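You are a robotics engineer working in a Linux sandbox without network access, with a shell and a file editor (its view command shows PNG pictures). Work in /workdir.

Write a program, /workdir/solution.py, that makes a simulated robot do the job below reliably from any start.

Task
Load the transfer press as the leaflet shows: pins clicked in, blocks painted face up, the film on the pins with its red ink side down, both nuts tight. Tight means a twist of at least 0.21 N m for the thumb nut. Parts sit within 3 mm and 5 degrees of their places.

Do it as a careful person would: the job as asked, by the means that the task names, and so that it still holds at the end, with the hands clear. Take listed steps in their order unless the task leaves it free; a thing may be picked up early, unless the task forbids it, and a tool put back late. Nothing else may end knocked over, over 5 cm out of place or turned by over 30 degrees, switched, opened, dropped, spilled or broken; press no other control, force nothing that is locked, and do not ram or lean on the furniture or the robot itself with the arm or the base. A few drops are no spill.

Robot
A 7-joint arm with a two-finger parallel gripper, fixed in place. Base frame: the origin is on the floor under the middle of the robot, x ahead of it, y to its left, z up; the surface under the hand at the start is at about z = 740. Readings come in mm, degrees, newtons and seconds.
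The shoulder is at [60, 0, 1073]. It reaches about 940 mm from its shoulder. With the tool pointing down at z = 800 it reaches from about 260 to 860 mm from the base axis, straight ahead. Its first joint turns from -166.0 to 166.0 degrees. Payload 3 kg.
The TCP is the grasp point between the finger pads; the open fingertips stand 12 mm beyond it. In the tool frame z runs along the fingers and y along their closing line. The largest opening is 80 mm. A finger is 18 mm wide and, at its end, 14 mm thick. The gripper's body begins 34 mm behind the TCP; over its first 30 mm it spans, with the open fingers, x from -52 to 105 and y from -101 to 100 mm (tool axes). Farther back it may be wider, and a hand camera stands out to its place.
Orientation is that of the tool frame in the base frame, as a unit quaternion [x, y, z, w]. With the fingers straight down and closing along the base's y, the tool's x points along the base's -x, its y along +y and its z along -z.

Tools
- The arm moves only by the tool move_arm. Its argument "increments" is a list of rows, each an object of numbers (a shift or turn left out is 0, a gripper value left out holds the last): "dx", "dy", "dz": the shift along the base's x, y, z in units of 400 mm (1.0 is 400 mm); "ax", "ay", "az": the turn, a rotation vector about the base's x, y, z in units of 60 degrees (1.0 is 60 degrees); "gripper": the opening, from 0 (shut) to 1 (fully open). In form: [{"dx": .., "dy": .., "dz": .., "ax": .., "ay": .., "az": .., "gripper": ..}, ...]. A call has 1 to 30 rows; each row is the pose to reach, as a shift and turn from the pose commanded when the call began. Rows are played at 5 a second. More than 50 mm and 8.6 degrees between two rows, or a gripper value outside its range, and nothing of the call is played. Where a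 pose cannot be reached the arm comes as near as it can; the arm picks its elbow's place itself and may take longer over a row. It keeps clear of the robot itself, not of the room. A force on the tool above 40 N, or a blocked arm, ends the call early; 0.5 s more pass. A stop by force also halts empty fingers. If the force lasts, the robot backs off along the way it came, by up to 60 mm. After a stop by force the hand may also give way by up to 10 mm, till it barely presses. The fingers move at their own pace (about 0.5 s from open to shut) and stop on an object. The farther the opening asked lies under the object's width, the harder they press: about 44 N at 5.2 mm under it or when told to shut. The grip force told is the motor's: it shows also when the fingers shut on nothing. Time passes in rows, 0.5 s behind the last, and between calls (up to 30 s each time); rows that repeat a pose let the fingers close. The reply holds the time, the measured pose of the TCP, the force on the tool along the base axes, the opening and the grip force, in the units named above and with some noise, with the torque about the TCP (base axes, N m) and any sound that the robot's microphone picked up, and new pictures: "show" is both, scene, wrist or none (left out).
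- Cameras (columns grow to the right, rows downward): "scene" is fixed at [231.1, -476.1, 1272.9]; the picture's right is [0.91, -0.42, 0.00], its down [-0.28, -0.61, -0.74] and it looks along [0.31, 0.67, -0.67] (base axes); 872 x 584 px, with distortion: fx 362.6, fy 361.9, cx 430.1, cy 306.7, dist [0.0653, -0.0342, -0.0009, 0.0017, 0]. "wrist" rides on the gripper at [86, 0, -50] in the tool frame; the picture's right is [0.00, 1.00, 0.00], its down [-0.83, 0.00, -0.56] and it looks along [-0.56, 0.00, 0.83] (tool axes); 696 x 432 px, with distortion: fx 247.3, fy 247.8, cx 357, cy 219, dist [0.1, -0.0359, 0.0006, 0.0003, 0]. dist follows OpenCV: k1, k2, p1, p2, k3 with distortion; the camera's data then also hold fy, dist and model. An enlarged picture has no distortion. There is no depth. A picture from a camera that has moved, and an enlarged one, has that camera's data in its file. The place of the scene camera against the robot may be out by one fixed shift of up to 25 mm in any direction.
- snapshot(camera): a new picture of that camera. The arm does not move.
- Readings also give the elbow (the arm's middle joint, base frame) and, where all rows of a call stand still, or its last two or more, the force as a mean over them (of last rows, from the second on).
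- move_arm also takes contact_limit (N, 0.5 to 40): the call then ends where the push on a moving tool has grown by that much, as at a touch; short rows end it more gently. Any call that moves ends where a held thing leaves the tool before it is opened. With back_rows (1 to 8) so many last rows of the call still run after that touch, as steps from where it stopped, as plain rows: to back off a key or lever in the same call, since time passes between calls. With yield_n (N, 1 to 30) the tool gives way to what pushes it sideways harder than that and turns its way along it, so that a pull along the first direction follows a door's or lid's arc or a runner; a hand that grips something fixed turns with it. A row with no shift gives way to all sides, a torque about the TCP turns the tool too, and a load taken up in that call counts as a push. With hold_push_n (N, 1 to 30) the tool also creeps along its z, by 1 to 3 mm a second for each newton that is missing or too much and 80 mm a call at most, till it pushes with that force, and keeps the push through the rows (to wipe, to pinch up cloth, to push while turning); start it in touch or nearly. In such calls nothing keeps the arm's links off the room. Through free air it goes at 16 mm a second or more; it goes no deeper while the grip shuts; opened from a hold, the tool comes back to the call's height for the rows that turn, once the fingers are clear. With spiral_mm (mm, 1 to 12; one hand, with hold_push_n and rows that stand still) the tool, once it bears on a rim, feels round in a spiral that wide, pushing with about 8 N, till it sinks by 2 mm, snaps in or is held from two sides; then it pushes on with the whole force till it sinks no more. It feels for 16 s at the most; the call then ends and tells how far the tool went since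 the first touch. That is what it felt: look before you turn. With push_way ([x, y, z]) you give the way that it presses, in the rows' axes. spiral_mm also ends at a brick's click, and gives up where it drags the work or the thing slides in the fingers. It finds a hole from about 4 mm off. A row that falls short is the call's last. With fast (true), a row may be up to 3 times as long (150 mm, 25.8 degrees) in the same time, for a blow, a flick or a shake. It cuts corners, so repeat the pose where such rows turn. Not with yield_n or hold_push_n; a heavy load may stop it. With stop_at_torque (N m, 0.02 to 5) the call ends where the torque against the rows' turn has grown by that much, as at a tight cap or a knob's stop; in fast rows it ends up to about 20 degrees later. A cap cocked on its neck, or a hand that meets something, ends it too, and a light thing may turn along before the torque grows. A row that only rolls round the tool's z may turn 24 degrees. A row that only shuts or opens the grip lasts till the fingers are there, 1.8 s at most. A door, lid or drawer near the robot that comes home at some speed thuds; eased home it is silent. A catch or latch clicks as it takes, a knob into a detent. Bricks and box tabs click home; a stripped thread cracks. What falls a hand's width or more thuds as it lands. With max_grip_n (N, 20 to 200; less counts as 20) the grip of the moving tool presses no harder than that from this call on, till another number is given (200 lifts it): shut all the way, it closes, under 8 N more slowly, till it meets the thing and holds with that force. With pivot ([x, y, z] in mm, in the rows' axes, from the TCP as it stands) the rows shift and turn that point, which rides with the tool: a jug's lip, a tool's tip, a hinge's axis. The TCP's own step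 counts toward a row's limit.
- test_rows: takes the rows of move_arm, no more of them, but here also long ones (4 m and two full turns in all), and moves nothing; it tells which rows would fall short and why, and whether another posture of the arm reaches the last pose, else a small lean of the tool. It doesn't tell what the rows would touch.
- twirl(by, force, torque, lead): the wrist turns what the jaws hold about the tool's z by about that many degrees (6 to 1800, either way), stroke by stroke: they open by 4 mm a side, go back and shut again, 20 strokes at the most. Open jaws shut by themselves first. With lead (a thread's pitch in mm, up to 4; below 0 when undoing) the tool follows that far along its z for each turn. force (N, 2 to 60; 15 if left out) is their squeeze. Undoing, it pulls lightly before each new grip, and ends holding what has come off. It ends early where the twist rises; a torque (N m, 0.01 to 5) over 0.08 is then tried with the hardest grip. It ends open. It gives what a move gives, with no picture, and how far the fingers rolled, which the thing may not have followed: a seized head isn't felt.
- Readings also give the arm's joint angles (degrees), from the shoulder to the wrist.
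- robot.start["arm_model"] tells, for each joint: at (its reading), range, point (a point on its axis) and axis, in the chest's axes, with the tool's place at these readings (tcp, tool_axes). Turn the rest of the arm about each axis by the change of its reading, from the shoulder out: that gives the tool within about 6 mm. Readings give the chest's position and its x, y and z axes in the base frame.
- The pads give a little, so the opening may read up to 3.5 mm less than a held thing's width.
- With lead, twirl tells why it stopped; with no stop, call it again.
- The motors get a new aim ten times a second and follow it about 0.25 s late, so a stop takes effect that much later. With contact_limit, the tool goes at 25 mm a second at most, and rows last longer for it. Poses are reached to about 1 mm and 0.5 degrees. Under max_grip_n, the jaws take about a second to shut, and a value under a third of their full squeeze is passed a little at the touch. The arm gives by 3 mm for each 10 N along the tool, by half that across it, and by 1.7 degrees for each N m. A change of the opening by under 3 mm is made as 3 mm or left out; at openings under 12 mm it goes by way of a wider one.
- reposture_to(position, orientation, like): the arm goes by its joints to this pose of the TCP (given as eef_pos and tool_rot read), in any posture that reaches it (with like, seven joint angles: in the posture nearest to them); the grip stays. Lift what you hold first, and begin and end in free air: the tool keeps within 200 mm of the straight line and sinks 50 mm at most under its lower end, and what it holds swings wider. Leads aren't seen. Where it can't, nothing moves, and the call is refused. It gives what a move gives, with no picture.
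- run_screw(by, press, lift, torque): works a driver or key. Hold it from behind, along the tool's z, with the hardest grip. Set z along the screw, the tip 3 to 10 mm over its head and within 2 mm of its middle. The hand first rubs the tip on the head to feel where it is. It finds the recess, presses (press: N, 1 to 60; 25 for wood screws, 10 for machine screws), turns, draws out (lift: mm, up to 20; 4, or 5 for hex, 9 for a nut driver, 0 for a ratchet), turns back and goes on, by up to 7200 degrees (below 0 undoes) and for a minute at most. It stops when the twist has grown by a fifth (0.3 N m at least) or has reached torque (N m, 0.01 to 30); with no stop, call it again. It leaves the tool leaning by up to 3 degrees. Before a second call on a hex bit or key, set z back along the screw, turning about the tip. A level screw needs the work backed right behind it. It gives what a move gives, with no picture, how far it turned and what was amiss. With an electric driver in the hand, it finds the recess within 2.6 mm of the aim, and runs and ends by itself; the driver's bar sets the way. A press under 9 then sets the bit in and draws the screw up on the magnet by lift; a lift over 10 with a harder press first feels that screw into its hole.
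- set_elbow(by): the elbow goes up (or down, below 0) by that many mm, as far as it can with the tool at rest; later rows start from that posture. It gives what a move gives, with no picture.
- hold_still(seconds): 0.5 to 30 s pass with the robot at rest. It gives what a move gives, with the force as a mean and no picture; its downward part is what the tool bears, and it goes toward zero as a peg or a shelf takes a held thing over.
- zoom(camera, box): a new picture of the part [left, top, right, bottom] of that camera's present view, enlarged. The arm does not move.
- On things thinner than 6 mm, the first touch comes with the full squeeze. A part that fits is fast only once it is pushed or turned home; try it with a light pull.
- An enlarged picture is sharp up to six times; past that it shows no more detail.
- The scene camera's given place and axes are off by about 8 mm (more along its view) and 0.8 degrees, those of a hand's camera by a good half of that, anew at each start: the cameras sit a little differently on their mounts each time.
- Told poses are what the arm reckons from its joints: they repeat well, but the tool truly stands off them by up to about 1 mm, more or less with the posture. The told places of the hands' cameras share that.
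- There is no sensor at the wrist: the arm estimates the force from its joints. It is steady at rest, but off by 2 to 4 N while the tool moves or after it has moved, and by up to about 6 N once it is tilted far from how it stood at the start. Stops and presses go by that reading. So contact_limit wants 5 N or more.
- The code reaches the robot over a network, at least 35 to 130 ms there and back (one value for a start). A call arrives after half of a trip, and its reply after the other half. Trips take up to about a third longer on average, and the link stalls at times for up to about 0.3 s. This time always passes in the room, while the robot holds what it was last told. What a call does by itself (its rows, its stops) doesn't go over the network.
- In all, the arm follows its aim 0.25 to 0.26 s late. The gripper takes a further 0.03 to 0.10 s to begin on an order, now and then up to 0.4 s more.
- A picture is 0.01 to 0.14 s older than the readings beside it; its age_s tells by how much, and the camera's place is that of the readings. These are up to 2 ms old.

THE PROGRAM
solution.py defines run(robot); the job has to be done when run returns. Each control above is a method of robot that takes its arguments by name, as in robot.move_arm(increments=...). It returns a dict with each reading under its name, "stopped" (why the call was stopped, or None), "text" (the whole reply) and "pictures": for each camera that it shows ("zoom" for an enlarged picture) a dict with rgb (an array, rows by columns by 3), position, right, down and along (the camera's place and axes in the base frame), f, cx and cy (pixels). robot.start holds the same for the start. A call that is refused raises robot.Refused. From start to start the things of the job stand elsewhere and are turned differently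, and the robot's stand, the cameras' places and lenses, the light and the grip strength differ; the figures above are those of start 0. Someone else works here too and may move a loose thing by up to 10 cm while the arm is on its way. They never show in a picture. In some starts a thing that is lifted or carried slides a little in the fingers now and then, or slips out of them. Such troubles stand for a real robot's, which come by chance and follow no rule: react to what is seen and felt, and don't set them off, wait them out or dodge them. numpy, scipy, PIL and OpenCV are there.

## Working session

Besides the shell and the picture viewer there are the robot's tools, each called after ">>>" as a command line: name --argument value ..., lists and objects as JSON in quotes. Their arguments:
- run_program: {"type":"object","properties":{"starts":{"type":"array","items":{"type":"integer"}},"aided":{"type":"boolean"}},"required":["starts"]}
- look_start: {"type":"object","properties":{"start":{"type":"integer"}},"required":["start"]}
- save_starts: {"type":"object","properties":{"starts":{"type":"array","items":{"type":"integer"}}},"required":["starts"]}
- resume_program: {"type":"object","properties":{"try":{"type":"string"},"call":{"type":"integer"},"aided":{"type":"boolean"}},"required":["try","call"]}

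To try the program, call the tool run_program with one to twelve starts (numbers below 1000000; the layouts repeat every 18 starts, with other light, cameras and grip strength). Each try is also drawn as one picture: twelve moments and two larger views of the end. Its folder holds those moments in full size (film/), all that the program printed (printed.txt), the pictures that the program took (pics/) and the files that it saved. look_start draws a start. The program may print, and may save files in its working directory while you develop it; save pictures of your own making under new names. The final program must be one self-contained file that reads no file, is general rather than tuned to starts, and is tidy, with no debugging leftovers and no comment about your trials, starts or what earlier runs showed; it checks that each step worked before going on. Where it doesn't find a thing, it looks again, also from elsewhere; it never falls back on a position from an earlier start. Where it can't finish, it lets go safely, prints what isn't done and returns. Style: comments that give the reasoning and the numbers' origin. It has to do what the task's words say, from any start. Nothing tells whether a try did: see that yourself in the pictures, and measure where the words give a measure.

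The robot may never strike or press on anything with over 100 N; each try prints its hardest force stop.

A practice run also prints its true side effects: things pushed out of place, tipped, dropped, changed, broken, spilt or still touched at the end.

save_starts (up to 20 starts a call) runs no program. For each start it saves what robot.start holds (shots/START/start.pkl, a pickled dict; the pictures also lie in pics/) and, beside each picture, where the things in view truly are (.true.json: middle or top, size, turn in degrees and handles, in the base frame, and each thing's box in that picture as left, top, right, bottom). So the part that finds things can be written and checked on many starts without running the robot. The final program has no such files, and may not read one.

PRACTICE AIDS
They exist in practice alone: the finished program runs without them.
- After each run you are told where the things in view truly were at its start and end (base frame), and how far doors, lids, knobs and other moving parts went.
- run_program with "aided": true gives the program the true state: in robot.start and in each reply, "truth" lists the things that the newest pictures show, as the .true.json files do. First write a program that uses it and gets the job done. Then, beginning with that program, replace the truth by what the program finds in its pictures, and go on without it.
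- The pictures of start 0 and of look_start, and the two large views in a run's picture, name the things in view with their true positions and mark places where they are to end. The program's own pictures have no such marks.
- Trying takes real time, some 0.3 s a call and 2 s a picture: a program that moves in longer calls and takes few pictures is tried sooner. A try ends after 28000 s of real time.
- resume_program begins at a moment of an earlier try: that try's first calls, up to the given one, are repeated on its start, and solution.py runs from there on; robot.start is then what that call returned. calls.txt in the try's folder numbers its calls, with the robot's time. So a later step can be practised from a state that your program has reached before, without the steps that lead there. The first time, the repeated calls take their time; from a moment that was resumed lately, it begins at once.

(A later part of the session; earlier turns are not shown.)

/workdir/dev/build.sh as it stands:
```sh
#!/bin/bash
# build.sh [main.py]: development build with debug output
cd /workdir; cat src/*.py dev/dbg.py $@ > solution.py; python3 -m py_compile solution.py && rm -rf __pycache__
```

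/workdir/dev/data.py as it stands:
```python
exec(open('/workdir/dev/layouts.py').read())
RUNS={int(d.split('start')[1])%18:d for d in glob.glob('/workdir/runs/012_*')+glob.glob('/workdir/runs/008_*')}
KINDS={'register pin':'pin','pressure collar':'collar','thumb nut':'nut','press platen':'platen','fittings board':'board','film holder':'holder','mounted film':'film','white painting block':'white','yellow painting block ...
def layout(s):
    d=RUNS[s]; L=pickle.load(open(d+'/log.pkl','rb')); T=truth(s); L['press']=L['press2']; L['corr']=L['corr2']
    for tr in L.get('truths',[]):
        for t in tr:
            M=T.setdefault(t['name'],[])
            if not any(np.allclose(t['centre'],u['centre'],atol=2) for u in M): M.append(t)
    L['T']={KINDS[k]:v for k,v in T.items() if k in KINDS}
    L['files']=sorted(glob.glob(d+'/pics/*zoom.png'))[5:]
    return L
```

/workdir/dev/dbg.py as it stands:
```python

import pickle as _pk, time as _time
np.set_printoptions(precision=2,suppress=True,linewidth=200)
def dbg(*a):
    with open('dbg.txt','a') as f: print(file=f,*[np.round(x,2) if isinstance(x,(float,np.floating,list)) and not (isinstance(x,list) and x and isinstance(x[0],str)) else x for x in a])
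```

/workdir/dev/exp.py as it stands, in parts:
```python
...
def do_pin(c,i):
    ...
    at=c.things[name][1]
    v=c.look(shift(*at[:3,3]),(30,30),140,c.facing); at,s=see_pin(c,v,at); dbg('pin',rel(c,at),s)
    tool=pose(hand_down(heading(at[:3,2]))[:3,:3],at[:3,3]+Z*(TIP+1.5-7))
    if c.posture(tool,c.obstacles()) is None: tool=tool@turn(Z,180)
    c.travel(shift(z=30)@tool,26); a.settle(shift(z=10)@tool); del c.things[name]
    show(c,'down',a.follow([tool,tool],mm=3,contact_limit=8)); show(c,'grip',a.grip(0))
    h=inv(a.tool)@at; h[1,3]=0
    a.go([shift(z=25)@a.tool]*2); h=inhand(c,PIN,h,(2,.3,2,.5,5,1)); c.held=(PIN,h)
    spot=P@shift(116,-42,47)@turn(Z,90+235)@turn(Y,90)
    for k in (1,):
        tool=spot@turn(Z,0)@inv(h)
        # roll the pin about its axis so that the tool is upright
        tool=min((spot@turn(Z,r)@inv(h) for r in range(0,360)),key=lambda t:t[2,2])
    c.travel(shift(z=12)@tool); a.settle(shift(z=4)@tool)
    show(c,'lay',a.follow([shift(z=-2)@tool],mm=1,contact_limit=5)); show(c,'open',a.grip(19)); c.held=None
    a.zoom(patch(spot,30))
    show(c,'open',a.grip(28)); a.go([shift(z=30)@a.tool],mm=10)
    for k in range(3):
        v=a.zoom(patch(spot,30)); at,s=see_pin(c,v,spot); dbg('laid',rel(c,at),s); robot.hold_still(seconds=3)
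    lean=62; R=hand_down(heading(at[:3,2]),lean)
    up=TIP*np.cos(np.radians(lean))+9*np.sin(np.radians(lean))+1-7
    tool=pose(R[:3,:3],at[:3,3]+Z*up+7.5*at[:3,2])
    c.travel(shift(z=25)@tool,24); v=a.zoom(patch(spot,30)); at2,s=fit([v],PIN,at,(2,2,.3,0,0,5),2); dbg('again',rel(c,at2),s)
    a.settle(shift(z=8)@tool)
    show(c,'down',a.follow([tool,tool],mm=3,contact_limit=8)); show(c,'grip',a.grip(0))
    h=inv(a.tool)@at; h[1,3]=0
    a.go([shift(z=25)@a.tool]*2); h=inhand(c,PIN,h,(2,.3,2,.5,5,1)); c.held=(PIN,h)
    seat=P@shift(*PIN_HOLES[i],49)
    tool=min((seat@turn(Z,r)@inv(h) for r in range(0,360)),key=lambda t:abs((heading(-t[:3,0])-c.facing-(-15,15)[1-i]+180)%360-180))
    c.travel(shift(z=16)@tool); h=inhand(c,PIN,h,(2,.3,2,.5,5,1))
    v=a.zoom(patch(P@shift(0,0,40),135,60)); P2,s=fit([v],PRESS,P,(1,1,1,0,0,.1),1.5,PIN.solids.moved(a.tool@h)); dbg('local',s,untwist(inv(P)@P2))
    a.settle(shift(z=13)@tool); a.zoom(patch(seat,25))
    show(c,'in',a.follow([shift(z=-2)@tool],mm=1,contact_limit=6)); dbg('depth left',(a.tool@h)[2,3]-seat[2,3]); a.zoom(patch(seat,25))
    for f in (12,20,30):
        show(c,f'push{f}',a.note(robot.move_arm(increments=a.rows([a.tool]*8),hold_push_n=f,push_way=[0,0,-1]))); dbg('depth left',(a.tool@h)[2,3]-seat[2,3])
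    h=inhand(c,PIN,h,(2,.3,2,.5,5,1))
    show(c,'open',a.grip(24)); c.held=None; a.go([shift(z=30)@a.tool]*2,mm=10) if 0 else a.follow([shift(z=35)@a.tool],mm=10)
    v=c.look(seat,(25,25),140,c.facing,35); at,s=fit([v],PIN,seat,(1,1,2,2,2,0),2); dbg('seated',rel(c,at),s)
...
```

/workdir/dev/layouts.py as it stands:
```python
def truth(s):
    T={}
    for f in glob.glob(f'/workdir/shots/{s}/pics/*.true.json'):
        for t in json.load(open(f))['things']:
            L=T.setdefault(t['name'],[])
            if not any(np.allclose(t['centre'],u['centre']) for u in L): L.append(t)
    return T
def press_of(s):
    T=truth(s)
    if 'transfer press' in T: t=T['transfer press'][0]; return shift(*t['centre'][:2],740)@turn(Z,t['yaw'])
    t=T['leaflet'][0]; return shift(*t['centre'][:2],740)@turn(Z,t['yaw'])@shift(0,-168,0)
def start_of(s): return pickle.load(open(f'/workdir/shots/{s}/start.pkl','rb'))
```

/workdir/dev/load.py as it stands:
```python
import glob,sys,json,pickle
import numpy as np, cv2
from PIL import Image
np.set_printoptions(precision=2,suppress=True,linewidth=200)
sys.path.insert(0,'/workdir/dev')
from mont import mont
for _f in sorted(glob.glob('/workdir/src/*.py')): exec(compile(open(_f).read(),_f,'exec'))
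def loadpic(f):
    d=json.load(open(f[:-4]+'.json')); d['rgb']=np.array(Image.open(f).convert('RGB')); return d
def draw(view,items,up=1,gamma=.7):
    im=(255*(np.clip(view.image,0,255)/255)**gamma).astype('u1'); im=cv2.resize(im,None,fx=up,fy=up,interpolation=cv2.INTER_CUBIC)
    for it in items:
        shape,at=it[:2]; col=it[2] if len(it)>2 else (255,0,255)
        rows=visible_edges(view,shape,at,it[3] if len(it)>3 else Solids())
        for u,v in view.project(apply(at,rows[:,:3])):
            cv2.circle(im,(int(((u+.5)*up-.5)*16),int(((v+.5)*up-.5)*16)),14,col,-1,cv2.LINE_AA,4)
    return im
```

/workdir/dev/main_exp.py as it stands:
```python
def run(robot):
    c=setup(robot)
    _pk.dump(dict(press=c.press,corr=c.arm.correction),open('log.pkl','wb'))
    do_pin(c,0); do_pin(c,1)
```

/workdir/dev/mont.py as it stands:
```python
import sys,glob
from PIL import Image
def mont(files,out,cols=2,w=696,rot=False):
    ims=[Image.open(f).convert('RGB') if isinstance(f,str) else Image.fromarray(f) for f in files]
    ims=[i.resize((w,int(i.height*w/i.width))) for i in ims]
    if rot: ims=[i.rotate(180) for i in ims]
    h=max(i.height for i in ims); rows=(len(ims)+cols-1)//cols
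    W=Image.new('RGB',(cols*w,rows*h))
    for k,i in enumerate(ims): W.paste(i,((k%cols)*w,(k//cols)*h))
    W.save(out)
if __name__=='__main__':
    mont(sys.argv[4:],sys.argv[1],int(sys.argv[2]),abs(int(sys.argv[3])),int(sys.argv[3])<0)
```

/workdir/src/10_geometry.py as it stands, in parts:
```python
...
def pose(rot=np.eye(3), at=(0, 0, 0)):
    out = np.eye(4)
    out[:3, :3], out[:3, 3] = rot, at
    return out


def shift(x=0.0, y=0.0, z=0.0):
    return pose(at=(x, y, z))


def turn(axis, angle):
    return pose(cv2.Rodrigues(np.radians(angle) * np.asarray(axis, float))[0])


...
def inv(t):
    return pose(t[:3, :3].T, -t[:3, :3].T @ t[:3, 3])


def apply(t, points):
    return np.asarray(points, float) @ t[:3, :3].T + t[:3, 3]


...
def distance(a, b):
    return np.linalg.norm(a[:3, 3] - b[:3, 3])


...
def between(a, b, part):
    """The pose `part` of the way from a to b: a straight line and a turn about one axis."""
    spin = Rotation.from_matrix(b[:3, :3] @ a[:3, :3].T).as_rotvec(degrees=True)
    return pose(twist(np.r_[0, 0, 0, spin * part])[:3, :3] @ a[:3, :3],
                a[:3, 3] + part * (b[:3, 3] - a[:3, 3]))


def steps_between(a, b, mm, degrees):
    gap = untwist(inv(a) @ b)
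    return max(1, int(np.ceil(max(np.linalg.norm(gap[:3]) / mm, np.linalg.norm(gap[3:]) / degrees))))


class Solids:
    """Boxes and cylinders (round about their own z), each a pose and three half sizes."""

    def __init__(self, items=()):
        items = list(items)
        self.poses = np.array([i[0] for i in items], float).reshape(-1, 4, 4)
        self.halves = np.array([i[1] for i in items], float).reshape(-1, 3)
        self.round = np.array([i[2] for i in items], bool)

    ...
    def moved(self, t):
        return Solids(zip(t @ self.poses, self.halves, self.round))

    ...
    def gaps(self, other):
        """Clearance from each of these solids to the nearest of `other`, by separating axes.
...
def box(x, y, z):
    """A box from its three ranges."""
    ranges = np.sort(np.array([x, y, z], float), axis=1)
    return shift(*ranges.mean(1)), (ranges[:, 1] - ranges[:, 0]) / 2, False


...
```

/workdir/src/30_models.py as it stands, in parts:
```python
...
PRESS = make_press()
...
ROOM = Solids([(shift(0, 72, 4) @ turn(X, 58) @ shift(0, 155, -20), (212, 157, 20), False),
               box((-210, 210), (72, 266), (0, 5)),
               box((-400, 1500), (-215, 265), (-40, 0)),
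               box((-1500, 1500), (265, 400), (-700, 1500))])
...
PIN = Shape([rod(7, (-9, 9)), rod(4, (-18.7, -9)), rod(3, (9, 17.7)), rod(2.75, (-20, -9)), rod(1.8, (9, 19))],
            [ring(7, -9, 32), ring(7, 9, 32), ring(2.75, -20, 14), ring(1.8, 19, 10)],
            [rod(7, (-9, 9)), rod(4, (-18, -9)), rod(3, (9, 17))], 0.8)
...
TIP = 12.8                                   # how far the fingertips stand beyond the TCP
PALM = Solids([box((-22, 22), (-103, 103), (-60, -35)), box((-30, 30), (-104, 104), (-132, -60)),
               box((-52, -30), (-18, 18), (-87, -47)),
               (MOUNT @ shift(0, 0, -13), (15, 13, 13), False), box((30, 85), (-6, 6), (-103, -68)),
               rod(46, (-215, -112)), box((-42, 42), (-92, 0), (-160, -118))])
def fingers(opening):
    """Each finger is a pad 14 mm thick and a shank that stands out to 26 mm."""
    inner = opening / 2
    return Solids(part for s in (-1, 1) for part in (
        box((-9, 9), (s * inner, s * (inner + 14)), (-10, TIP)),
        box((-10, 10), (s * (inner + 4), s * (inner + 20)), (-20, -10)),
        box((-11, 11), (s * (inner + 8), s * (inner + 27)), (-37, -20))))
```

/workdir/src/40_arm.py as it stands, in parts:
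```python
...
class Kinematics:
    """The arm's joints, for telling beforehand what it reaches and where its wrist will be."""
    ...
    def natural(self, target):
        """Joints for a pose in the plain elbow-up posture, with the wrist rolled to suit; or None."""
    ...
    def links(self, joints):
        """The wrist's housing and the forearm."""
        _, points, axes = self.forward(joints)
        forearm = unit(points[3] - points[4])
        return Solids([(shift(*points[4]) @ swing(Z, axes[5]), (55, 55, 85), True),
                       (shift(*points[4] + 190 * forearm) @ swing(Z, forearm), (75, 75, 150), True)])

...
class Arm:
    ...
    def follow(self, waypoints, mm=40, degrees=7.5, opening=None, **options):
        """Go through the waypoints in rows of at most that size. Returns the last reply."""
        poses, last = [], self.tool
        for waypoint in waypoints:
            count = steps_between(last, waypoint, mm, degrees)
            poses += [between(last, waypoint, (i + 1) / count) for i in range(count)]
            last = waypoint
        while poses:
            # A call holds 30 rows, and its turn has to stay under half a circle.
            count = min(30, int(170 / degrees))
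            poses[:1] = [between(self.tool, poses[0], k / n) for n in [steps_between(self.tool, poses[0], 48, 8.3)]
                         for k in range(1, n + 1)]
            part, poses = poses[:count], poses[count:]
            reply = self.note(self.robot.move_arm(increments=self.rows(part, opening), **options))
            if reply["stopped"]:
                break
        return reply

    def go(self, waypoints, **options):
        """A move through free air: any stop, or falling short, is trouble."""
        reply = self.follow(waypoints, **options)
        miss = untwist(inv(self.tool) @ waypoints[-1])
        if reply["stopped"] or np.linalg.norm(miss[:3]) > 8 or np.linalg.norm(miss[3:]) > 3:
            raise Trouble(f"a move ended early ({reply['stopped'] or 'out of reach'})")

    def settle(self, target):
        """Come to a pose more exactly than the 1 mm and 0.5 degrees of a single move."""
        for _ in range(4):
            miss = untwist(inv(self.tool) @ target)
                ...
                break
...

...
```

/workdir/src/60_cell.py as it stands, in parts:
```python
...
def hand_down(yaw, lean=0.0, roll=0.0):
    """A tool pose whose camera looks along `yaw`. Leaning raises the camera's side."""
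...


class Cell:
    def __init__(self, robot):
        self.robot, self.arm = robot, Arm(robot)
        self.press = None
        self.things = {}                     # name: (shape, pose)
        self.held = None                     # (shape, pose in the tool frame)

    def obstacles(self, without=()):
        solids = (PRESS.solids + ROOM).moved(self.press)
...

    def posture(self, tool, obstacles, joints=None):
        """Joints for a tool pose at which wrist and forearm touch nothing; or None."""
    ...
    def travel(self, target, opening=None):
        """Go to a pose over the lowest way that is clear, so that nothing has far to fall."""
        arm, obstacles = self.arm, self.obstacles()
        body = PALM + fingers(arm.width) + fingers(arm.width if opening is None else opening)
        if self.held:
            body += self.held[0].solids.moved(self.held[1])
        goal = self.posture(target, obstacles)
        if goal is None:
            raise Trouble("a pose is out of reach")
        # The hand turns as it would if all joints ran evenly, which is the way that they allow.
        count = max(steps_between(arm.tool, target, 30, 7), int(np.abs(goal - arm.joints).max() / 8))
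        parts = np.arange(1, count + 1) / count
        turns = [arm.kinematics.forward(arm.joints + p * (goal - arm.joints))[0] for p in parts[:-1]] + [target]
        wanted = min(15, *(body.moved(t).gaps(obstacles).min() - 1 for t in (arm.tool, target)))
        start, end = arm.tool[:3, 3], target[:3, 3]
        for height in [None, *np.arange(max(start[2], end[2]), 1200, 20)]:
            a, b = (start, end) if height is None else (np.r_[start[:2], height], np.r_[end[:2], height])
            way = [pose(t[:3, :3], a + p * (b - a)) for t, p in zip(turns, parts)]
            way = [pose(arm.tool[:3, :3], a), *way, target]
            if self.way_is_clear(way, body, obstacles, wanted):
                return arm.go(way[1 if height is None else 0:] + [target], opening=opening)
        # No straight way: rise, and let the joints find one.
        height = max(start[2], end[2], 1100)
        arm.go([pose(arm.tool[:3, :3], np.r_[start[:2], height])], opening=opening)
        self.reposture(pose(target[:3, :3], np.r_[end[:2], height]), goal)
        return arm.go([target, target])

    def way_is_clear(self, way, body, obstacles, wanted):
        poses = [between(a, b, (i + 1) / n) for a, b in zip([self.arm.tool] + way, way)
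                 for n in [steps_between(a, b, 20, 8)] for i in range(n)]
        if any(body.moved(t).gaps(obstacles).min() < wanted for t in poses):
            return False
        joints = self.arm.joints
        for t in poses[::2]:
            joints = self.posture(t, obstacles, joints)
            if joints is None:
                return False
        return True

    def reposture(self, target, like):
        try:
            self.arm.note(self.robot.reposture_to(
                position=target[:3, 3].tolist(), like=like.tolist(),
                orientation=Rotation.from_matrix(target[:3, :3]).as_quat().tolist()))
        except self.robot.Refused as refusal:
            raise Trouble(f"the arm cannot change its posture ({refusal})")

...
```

```bash
cd /workdir; cat runs/013_start1/dbg.txt; cat runs/013_start1/calls.txt | tail -16; ls runs/013_start1 runs/013_start1/film
```

```text
calibrated [320.16 584.05 740.05  -0.     0.     0.05] [ 0.81 -2.41  1.54  0.45  0.58  0.14] [0.8  0.88 0.86 0.83 0.84 0.9 ]
  per view [ 0.09 -0.12  0.21  0.08 -0.02  0.27  0.07  0.21  0.02 -0.14  0.03  0.16 -0.23  0.29  0.51 -0.05 -0.05  0.11]
pin [-368.2  -165.1     6.86   45.9    -0.96   -0.27   -0.  ] 0.71
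down tcp [-368.7  -165.56   14.31] F [0.1 1.4 0.6] T [-0.06  0.02  0.04] w 25.8 g 0.1 stop None | []
grip tcp [-368.6  -165.56   14.21] F [0.  1.3 0.5] T [-0.05  0.    0.04] w 12.6 g 39.4 stop None | []
inhand 0.84 [ 0.   -0.05 -0.09] [-0.34  0.05 -0.28]
19 37.3 s move_arm
20 38.9 s move_arm
21 40.0 s hold_still
22 40.1 s zoom
23 44.7 s move_arm
24 45.9 s move_arm
25 46.9 s move_arm
26 48.0 s move_arm
27 49.0 s move_arm
28 50.6 s move_arm
29 51.8 s move_arm
30 52.8 s move_arm
31 54.0 s hold_still
32 54.1 s zoom
33 59.4 s move_arm
34 60.9 s move_arm
runs/013_start1:
calls.txt
dbg.txt
film
film.png
h0.png
log.pkl
pics
printed.txt
solution.py

runs/013_start1/film:
00_0s.png
01_6s.png
02_12s.png
03_17s.png
04_25s.png
05_31s.png
06_31s.png
07_37s.png
08_45s.png
09_51s.png
10_59s.png
11_61s.png
```

View /workdir/runs/013_start1/film.png

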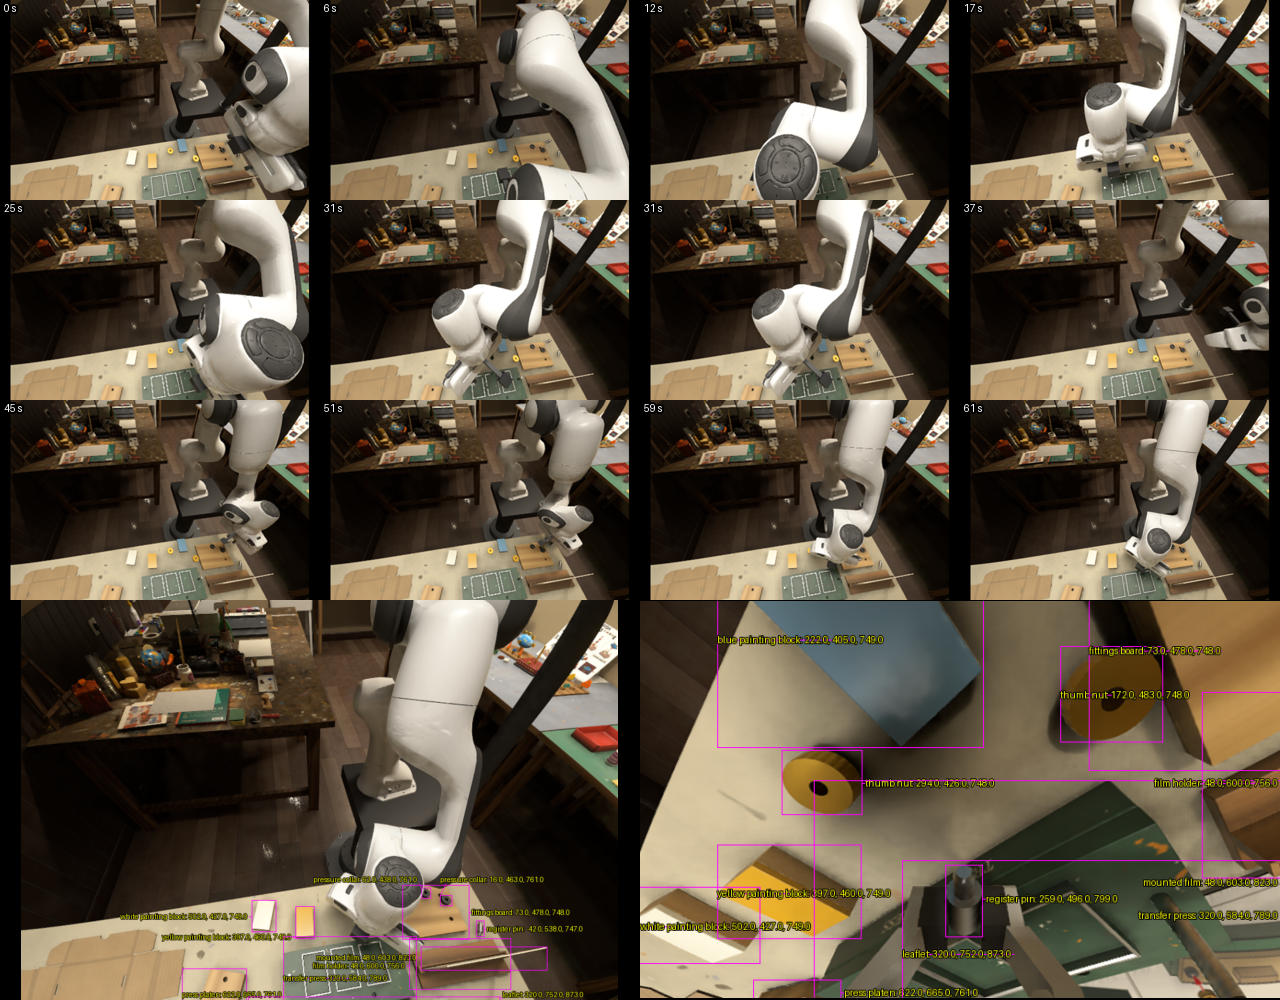

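```bash
cd /workdir; python3 - <<'E'
s=open('src/60_cell.py').read()
a=s.index("        wanted = min(15, *(body"); b=s.index("        # No straight way: rise")
s=s[:a]+'''        start, end = arm.tool[:3, 3], target[:3, 3]
        for height in [None, *np.arange(max(start[2], end[2]), 1200, 15)]:
            a, b = (start, end) if height is None else (np.r_[start[:2], height], np.r_[end[:2], height])
            across = [pose(t[:3, :3], a + p * (b - a)) for t, p in zip([arm.tool] + turns, np.r_[0, parts])]
            if self.clearance(across, body, obstacles) < ROOMY:
                continue
            # Near both ends the hand may be as close to things as it is there, but no closer.
            if all(self.clearance(leg, body, obstacles) > min(3, self.clearance(leg[:1], body, obstacles) - 0.5)
                   for leg in ([arm.tool, across[0]], [target, across[-1]])) and self.reaches(across + [target], obstacles):
                if distance(arm.tool, across[0]) > 1:
                    arm.go(across[:1], mm=20)
                arm.go(across[1:], opening=opening)
                return arm.go([target], mm=20) if distance(target, across[-1]) > 1 else None
'''+s[b:]
a=s.index("    def way_is_clear"); b=s.index("    def reposture")
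s=s[:a]+'''    @staticmethod
    def clearance(way, body, obstacles):
        return min(body.moved(t).gaps(obstacles).min() for t in way[:1] + cut(way, 12, 6))

    def reaches(self, way, obstacles):
        joints = self.arm.joints
        for t in cut([self.arm.tool] + way, 40, 15):
            joints = self.posture(t, obstacles, joints)
            if joints is None:
                return False
        return True

'''+s[b:]
s=s.replace("class Cell:","# The arm lags and cuts corners by some mm at speed, so it crosses the bench with this much room.\nROOMY = 14\n\n\nclass Cell:")
open('src/60_cell.py','w').write(s)
s=open('src/10_geometry.py').read()
s=s.replace('''class Solids:''','''def cut(way, mm, degrees):
    """The poses after the first along a way, in steps of at most that size."""
    return [between(a, b, (i + 1) / n) for a, b in zip(way, way[1:])
            for n in [steps_between(a, b, mm, degrees)] for i in range(n)]


class Solids:''',1)
open('src/10_geometry.py','w').write(s)
s=open('src/40_arm.py').read()
s=s.replace('''        poses, last = [], self.tool
        for waypoint in waypoints:
            count = steps_between(last, waypoint, mm, degrees)
            poses += [between(last, waypoint, (i + 1) / count) for i in range(count)]
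            last = waypoint
''','''        poses = cut([self.tool, *waypoints], mm, degrees)
''').replace('''            poses[:1] = [between(self.tool, poses[0], k / n) for n in [steps_between(self.tool, poses[0], 48, 8.3)]
                         for k in range(1, n + 1)]
''','''            poses[:1] = cut([self.tool, poses[0]], 48, 8.3)
''')
open('src/40_arm.py','w').write(s)
s=open('src/30_models.py').read()
s=s.replace("box((-22, 22), (-103, 103), (-60, -35))","box((-22, 22), (-103, 103), (-60, -34))")
open('src/30_models.py','w').write(s)
s=open('dev/exp.py').read()
s=s.replace("    c.travel(shift(z=12)@tool); a.settle(shift(z=4)@tool)","    dbg('lay gap',(PALM+fingers(28)).moved(tool).gaps(c.obstacles()))\n    c.travel(shift(z=12)@tool); a.settle(shift(z=4)@tool)")
s=s.replace("    c.travel(shift(z=25)@tool,24);","    dbg('regrasp gap',(PALM+fingers(24)).moved(tool).gaps(c.obstacles()))\n    c.travel(shift(z=25)@tool,24);")
s=s.replace("    c.travel(shift(z=16)@tool); h=","    dbg('insert gap',(PALM+fingers(24)).moved(tool).gaps(c.obstacles()))\n    c.travel(shift(z=16)@tool); h=")
open('dev/exp.py','w').write(s)
E
cat > /tmp/g.py <<'E'
exec(open('dev/load.py').read())
O=PRESS.solids+ROOM
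for x,y in ((116,-42),(112,-46),(120,-45),(110,-48)):
  for yaw in (195,210,225,235,250,270):
    t=pose(hand_down(90+yaw)[:3,:3],(x,y,54.3)); at=shift(x,y,47)@turn(Z,90+yaw)@turn(Y,90)
    t2=pose(hand_down(90+yaw,62)[:3,:3],at[:3,3]+Z*8+7.5*at[:3,2])
    print(x,y,yaw,*[np.round([PALM.moved(u).gaps(O).min(),fingers(24).moved(u).gaps(Solids(list(O)[1:])).min()],1) for u in (t,t2)],PIN.solids.moved(at).gaps(Solids(list(O)[1:])).min().round(1))
E
python3 /tmp/g.py
```

```text
116 -42 195 [ 3.2 -3.6] [28.8 -1.9] 8.3
116 -42 210 [-0.6 -3.2] [26.3  2.6] 11.0
116 -42 225 [-6.2  2.4] [25.2  7.8] 7.7
116 -42 235 [-8.7  0.4] [25.3  3.3] 5.8
116 -42 250 [-8.7 -7.2] [26.8  0.2] 4.1
116 -42 270 [ -8.7 -12. ] [20.2  1. ] 3.8
112 -46 195 [ 6.  -4.7] [31.2 -0.7] 10.7
112 -46 210 [ 0.9 -2.3] [27.6  3.9] 7.0
112 -46 225 [-6.2  2.4] [25.2  8. ] 3.7
112 -46 235 [-8.7 -0.6] [24.4  5.1] 1.8
112 -46 250 [-8.7 -7.7] [24.7  5.3] 0.1
112 -46 270 [-8.7 -7.9] [16.2  1.5] -0.2
120 -45 195 [7.2 0.4] [31.2  2.1] 10.1
120 -45 210 [4.  0.8] [30.3  6.6] 12.6
120 -45 225 [-1.2  7.3] [29.6 12.4] 11.7
120 -45 235 [-5.6  5.4] [29.7  8.3] 9.8
120 -45 250 [-8.7 -2.4] [31.   2.9] 8.1
120 -45 270 [-8.7 -9. ] [24.2  4. ] 7.8
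110 -48 195 [ 7.5 -4.7] [31.2  0.6] 8.7
110 -48 210 [ 1.6 -1.6] [28.2  4.5] 5.0
110 -48 225 [-6.2  2.4] [25.2  8. ] 1.7
110 -48 235 [-8.7 -1.1] [24.   7.1] -0.2
110 -48 250 [-8.7 -5.1] [23.6  7.9] -1.9
110 -48 270 [-8.7 -5.9] [14.2  1.5] -2.0
```

```bash
cd /workdir; sed -i 's/spot=P@shift(116,-42,47)@turn(Z,90+235)/spot=P@shift(121,-45,47)@turn(Z,90+205)/; s/a.grip(28)); a.go/a.grip(22)); a.go/; s/c.travel(shift(z=25)@tool,24)/c.travel(shift(z=25)@tool,22)/' dev/exp.py; dev/build.sh dev/exp.py dev/main_exp.py
```

```text
(no output)
```

>>> run_program --starts '[1]' --aided true

```text
start 1: the program crashed; ended at 116 s after 71 calls; force stops 1, the hardest at 40 N; side effects: tp pin0 is still touched; picture: runs/014_start1/film.png
truly, at the start (base frame, mm): white painting block middle [502.0, 427.0, 749.0], turned -14.0 degrees; yellow painting block middle [397.0, 460.0, 749.0], turned -5.0 degrees; blue painting block middle [222.0, 405.0, 749.0], turned -3.0 degrees; pressure collar middle [16.0, 463.0, 761.0], turned -140.0 degrees; pressure collar middle [62.0, 438.0, 761.0], turned 163.0 degrees; mounted film middle [48.0, 603.0, 823.0], turned 0.0 degrees; press platen middle [622.0, 665.0, 761.0], turned 74.0 degrees; register pin middle [-48.0, 418.0, 747.0], turned 15.0 degrees; thumb nut middle [172.0, 483.0, 748.0], turned -68.0 degrees; register pin middle [-63.0, 489.0, 747.0], turned -124.0 degrees; thumb nut middle [294.0, 426.0, 748.0], turned 154.0 degrees; fittings board middle [73.0, 478.0, 748.0], turned 0.0 degrees; film holder middle [48.0, 600.0, 756.0], turned 0.0 degrees; transfer press middle [320.0, 584.0, 789.0], turned 0.0 degrees; leaflet middle [320.0, 752.0, 873.0], turned 0.0 degrees
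truly, at the end (base frame, mm): white painting block middle [502.0, 427.0, 749.0], turned -14.0 degrees; yellow painting block middle [397.0, 460.0, 749.0], turned -5.0 degrees; mounted film middle [48.0, 603.0, 823.0], turned 0.0 degrees; press platen middle [622.0, 665.0, 761.0], turned 74.0 degrees; register pin middle [269.0, 627.0, 807.0], turned -45.0 degrees; thumb nut middle [172.0, 483.0, 748.0], turned -68.0 degrees; register pin middle [-63.0, 489.0, 747.0], turned -124.0 degrees; transfer press middle [320.0, 584.0, 789.0], turned 0.0 degrees; leaflet middle [320.0, 752.0, 873.0], turned 0.0 degrees; film holder middle [48.0, 600.0, 756.0], turned 0.0 degrees; fittings board middle [73.0, 478.0, 748.0], turned 0.0 degrees
truly, parts that move: brown mailer left inner wall turns from 90 (shut) to 0 (open) degrees: -0 at the start, -0 to -0 on the way, -0 at the end; brown mailer left wall top turns from 90 (shut) to 0 (open) degrees: -0 at the start, -0 to -0 on the way, -0 at the end; brown mailer left outer wall turns from 90 (shut) to 0 (open) degrees: -0 at the start, -0 to -0 on the way, -0 at the end
Traceback (most recent call last):
  File "solution.py", line 1074, in run
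    do_pin(c,0); do_pin(c,1)
    ~~~~~~^^^^^
  File "solution.py", line 1061, in do_pin
    c.travel(shift(z=16)@tool); h=inhand(c,PIN,h,(2,.3,2,.5,5,1))
    ~~~~~~~~^^^^^^^^^^^^^^^^^^
  File "solution.py", line 902, in travel
    return arm.go([target], mm=20) if distance(target, across[-1]) > 1 else None
           ~~~~~~^^^^^^^^^^^^^^^^^
  File "solution.py", line 643, in go
    raise Trouble(f"a move ended early ({reply['stopped'] or 'out of reach'})")
<run_path>.Trouble: a move ended early (stopped in row 3: the force on the tool passed its limit at 40 N (the readings are from after the stop); the commanded pose is now the measured one)
```

```bash
cd /workdir; cat runs/014_start1/dbg.txt
```

```text
calibrated [320.27 584.11 740.03  -0.     0.    -0.  ] [ 0.93 -2.7   1.89  0.42  0.52  0.16] [0.79 0.88 0.86 0.83 0.85 0.9 ]
  per view [ 0.1  -0.25 -0.14  0.15  0.01  0.08 -0.23  0.29 -0.16  0.1   0.08 -0.15 -0.28  0.08  0.31 -0.   -0.06 -0.01]
pin [-368.42 -165.69    6.92   86.93   -0.96   -0.27   -0.  ] 0.68
down tcp [-368.46 -166.23   14.56] F [0.8 0.6 0.5] T [0.02 0.14 0.05] w 25.8 g 0.0 stop None | []
grip tcp [-368.36 -166.33   14.46] F [0.5 0.9 0.7] T [-0.01  0.12  0.06] w 12.6 g 38.6 stop None | []
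inhand 0.82 [0.   0.03 0.06] [ 0.11  0.07 -0.01]
lay gap [ 5.65 17.29 55.64 40.   25.33 69.26 75.43 -0.33 18.34 28.33  1.61 18.19 18.62]
lay tcp [121.54 -45.51  54.47] F [-0.9 -0.5  0.3] T [-0.2  -0.07  0.06] w 12.6 g 39.0 stop stopped in row 6: the force on the tool changed by as much as was asked; the commanded pose now lies on the row's line, as far along as the tool got | []
open tcp [121.54 -45.51  54.37] F [-0.7 -0.2  0. ] T [-0.22 -0.06  0.06] w 18.7 g 0.0 stop None | []
open tcp [121.54 -45.51  54.37] F [-0.7 -0.3  0. ] T [-0.2  -0.07  0.06] w 21.6 g 0.1 stop None | []
laid [118.17 -45.88  46.93  86.93   0.42  -0.91  -0.  ] 0.81
laid [118.2  -45.91  46.92  86.93   0.42  -0.91  -0.  ] 0.82
laid [118.21 -45.82  46.92  86.93   0.42  -0.91  -0.  ] 0.82
regrasp gap [30.84 38.59 17.64 69.38 73.29 48.88 55.23  0.92 16.02 26.79  0.93 10.75 16.87]
again [118.06 -45.7   46.87  86.93   0.42  -0.91  -0.  ] 0.71
down tcp [121.44 -52.61  54.17] F [0.6 0.7 0.9] T [-0.22  0.05  0.15] w 21.6 g 0.1 stop None | []
grip tcp [121.44 -52.61  54.17] F [0.8 0.7 0.8] T [-0.21  0.06  0.16] w 12.8 g 38.9 stop None | []
inhand 0.74 [ 0.01 -0.26 -0.03] [-0.39  0.09  0.01]
insert gap [-17.11   8.89  65.66   9.85  34.5   60.89  56.27   0.91  14.47  22.86  -2.1   15.65  22.6 ]
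```

```bash
cd /workdir; cat > /tmp/f.py <<'E'
exec(open('dev/load.py').read()); exec(open('dev/data.py').read())
print(layout(0)['T']['film'][0])
for s in range(18):
    L=layout(s); P=L['press']; K=Kinematics(start_of(s)); O=(PRESS.solids+ROOM).moved(P)
    out=[]
    for cam in (1,-1):
      row=''
      for phi in range(-75,76,15):
        ch='.'
        for th in (36,30,24,18):
            g=pose(np.c_[cam*X,-cam*Z*-1*-1,Y]); g[:3,1]=np.cross(g[:3,2],g[:3,0])
            g=shift(80*np.sin(np.radians(phi)),-60,0)@turn(Z,phi)@g
            F=P@shift(0,44,66)@turn(X,-th)@shift(0,-58,0); t=F@g
            if PALM.moved(t).gaps(O).min()<5: continue
            j=K.natural(t)
            if j is not None and K.links(j).gaps(O+K.BODY).min()>5: ch={36:'4',30:'3',24:'2',18:'1'}[th]
        row+=ch
      out.append(row)
    print(s,apply(inv(P),K.points[0]).round(),*out)
E
python3 /tmp/f.py
```

```text
{'name': 'mounted film', 'centre': [384.0, 467.0, 823.0], 'size': [200.0, 146.0, 2.0], 'yaw': -42.0, 'tilt': 92, 'foot_top_z': [750.0, 896.0], 'box': [412, 63, 750, 282]}
0 [-183. -539.  332.] 22114321122 22..4311122
1 [-259. -584.  333.] 222.4421122 2....111122
2 [-277. -592.  333.] 223..321122 23...111122
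3 [-228. -542.  334.] 221...21122 24...111122
4 [-271. -646.  333.] 222..421122 2.4..411122
5 [-225. -543.  333.] 22144.21122 22...111122
6 [-227. -642.  332.] 2212..21122 2.4...11122
7 [ -28. -691.  333.] 22111..2122 2213...1122
8 [-259. -534.  333.] 223.4421122 23..4111122
9 [  72. -592.  333.] 221114.3222 2211..41122
10 [-185. -589.  333.] 2212..21122 224..311122
11 [-226. -492.  332.] 2214.321122 22..1111122
12 [-225. -493.  333.] 2214.321122 22..1111122
13 [-264. -633.  333.] 222..421122 2....411122
14 [-258. -735.  333.] 221..31112. 2.2..31112.
15 [-136. -590.  333.] 221..322122 222..111122
16 [  71. -592.  333.] 221114.3222 2211..31122
17 [-177. -492.  333.] 2212.311122 22...311122
```

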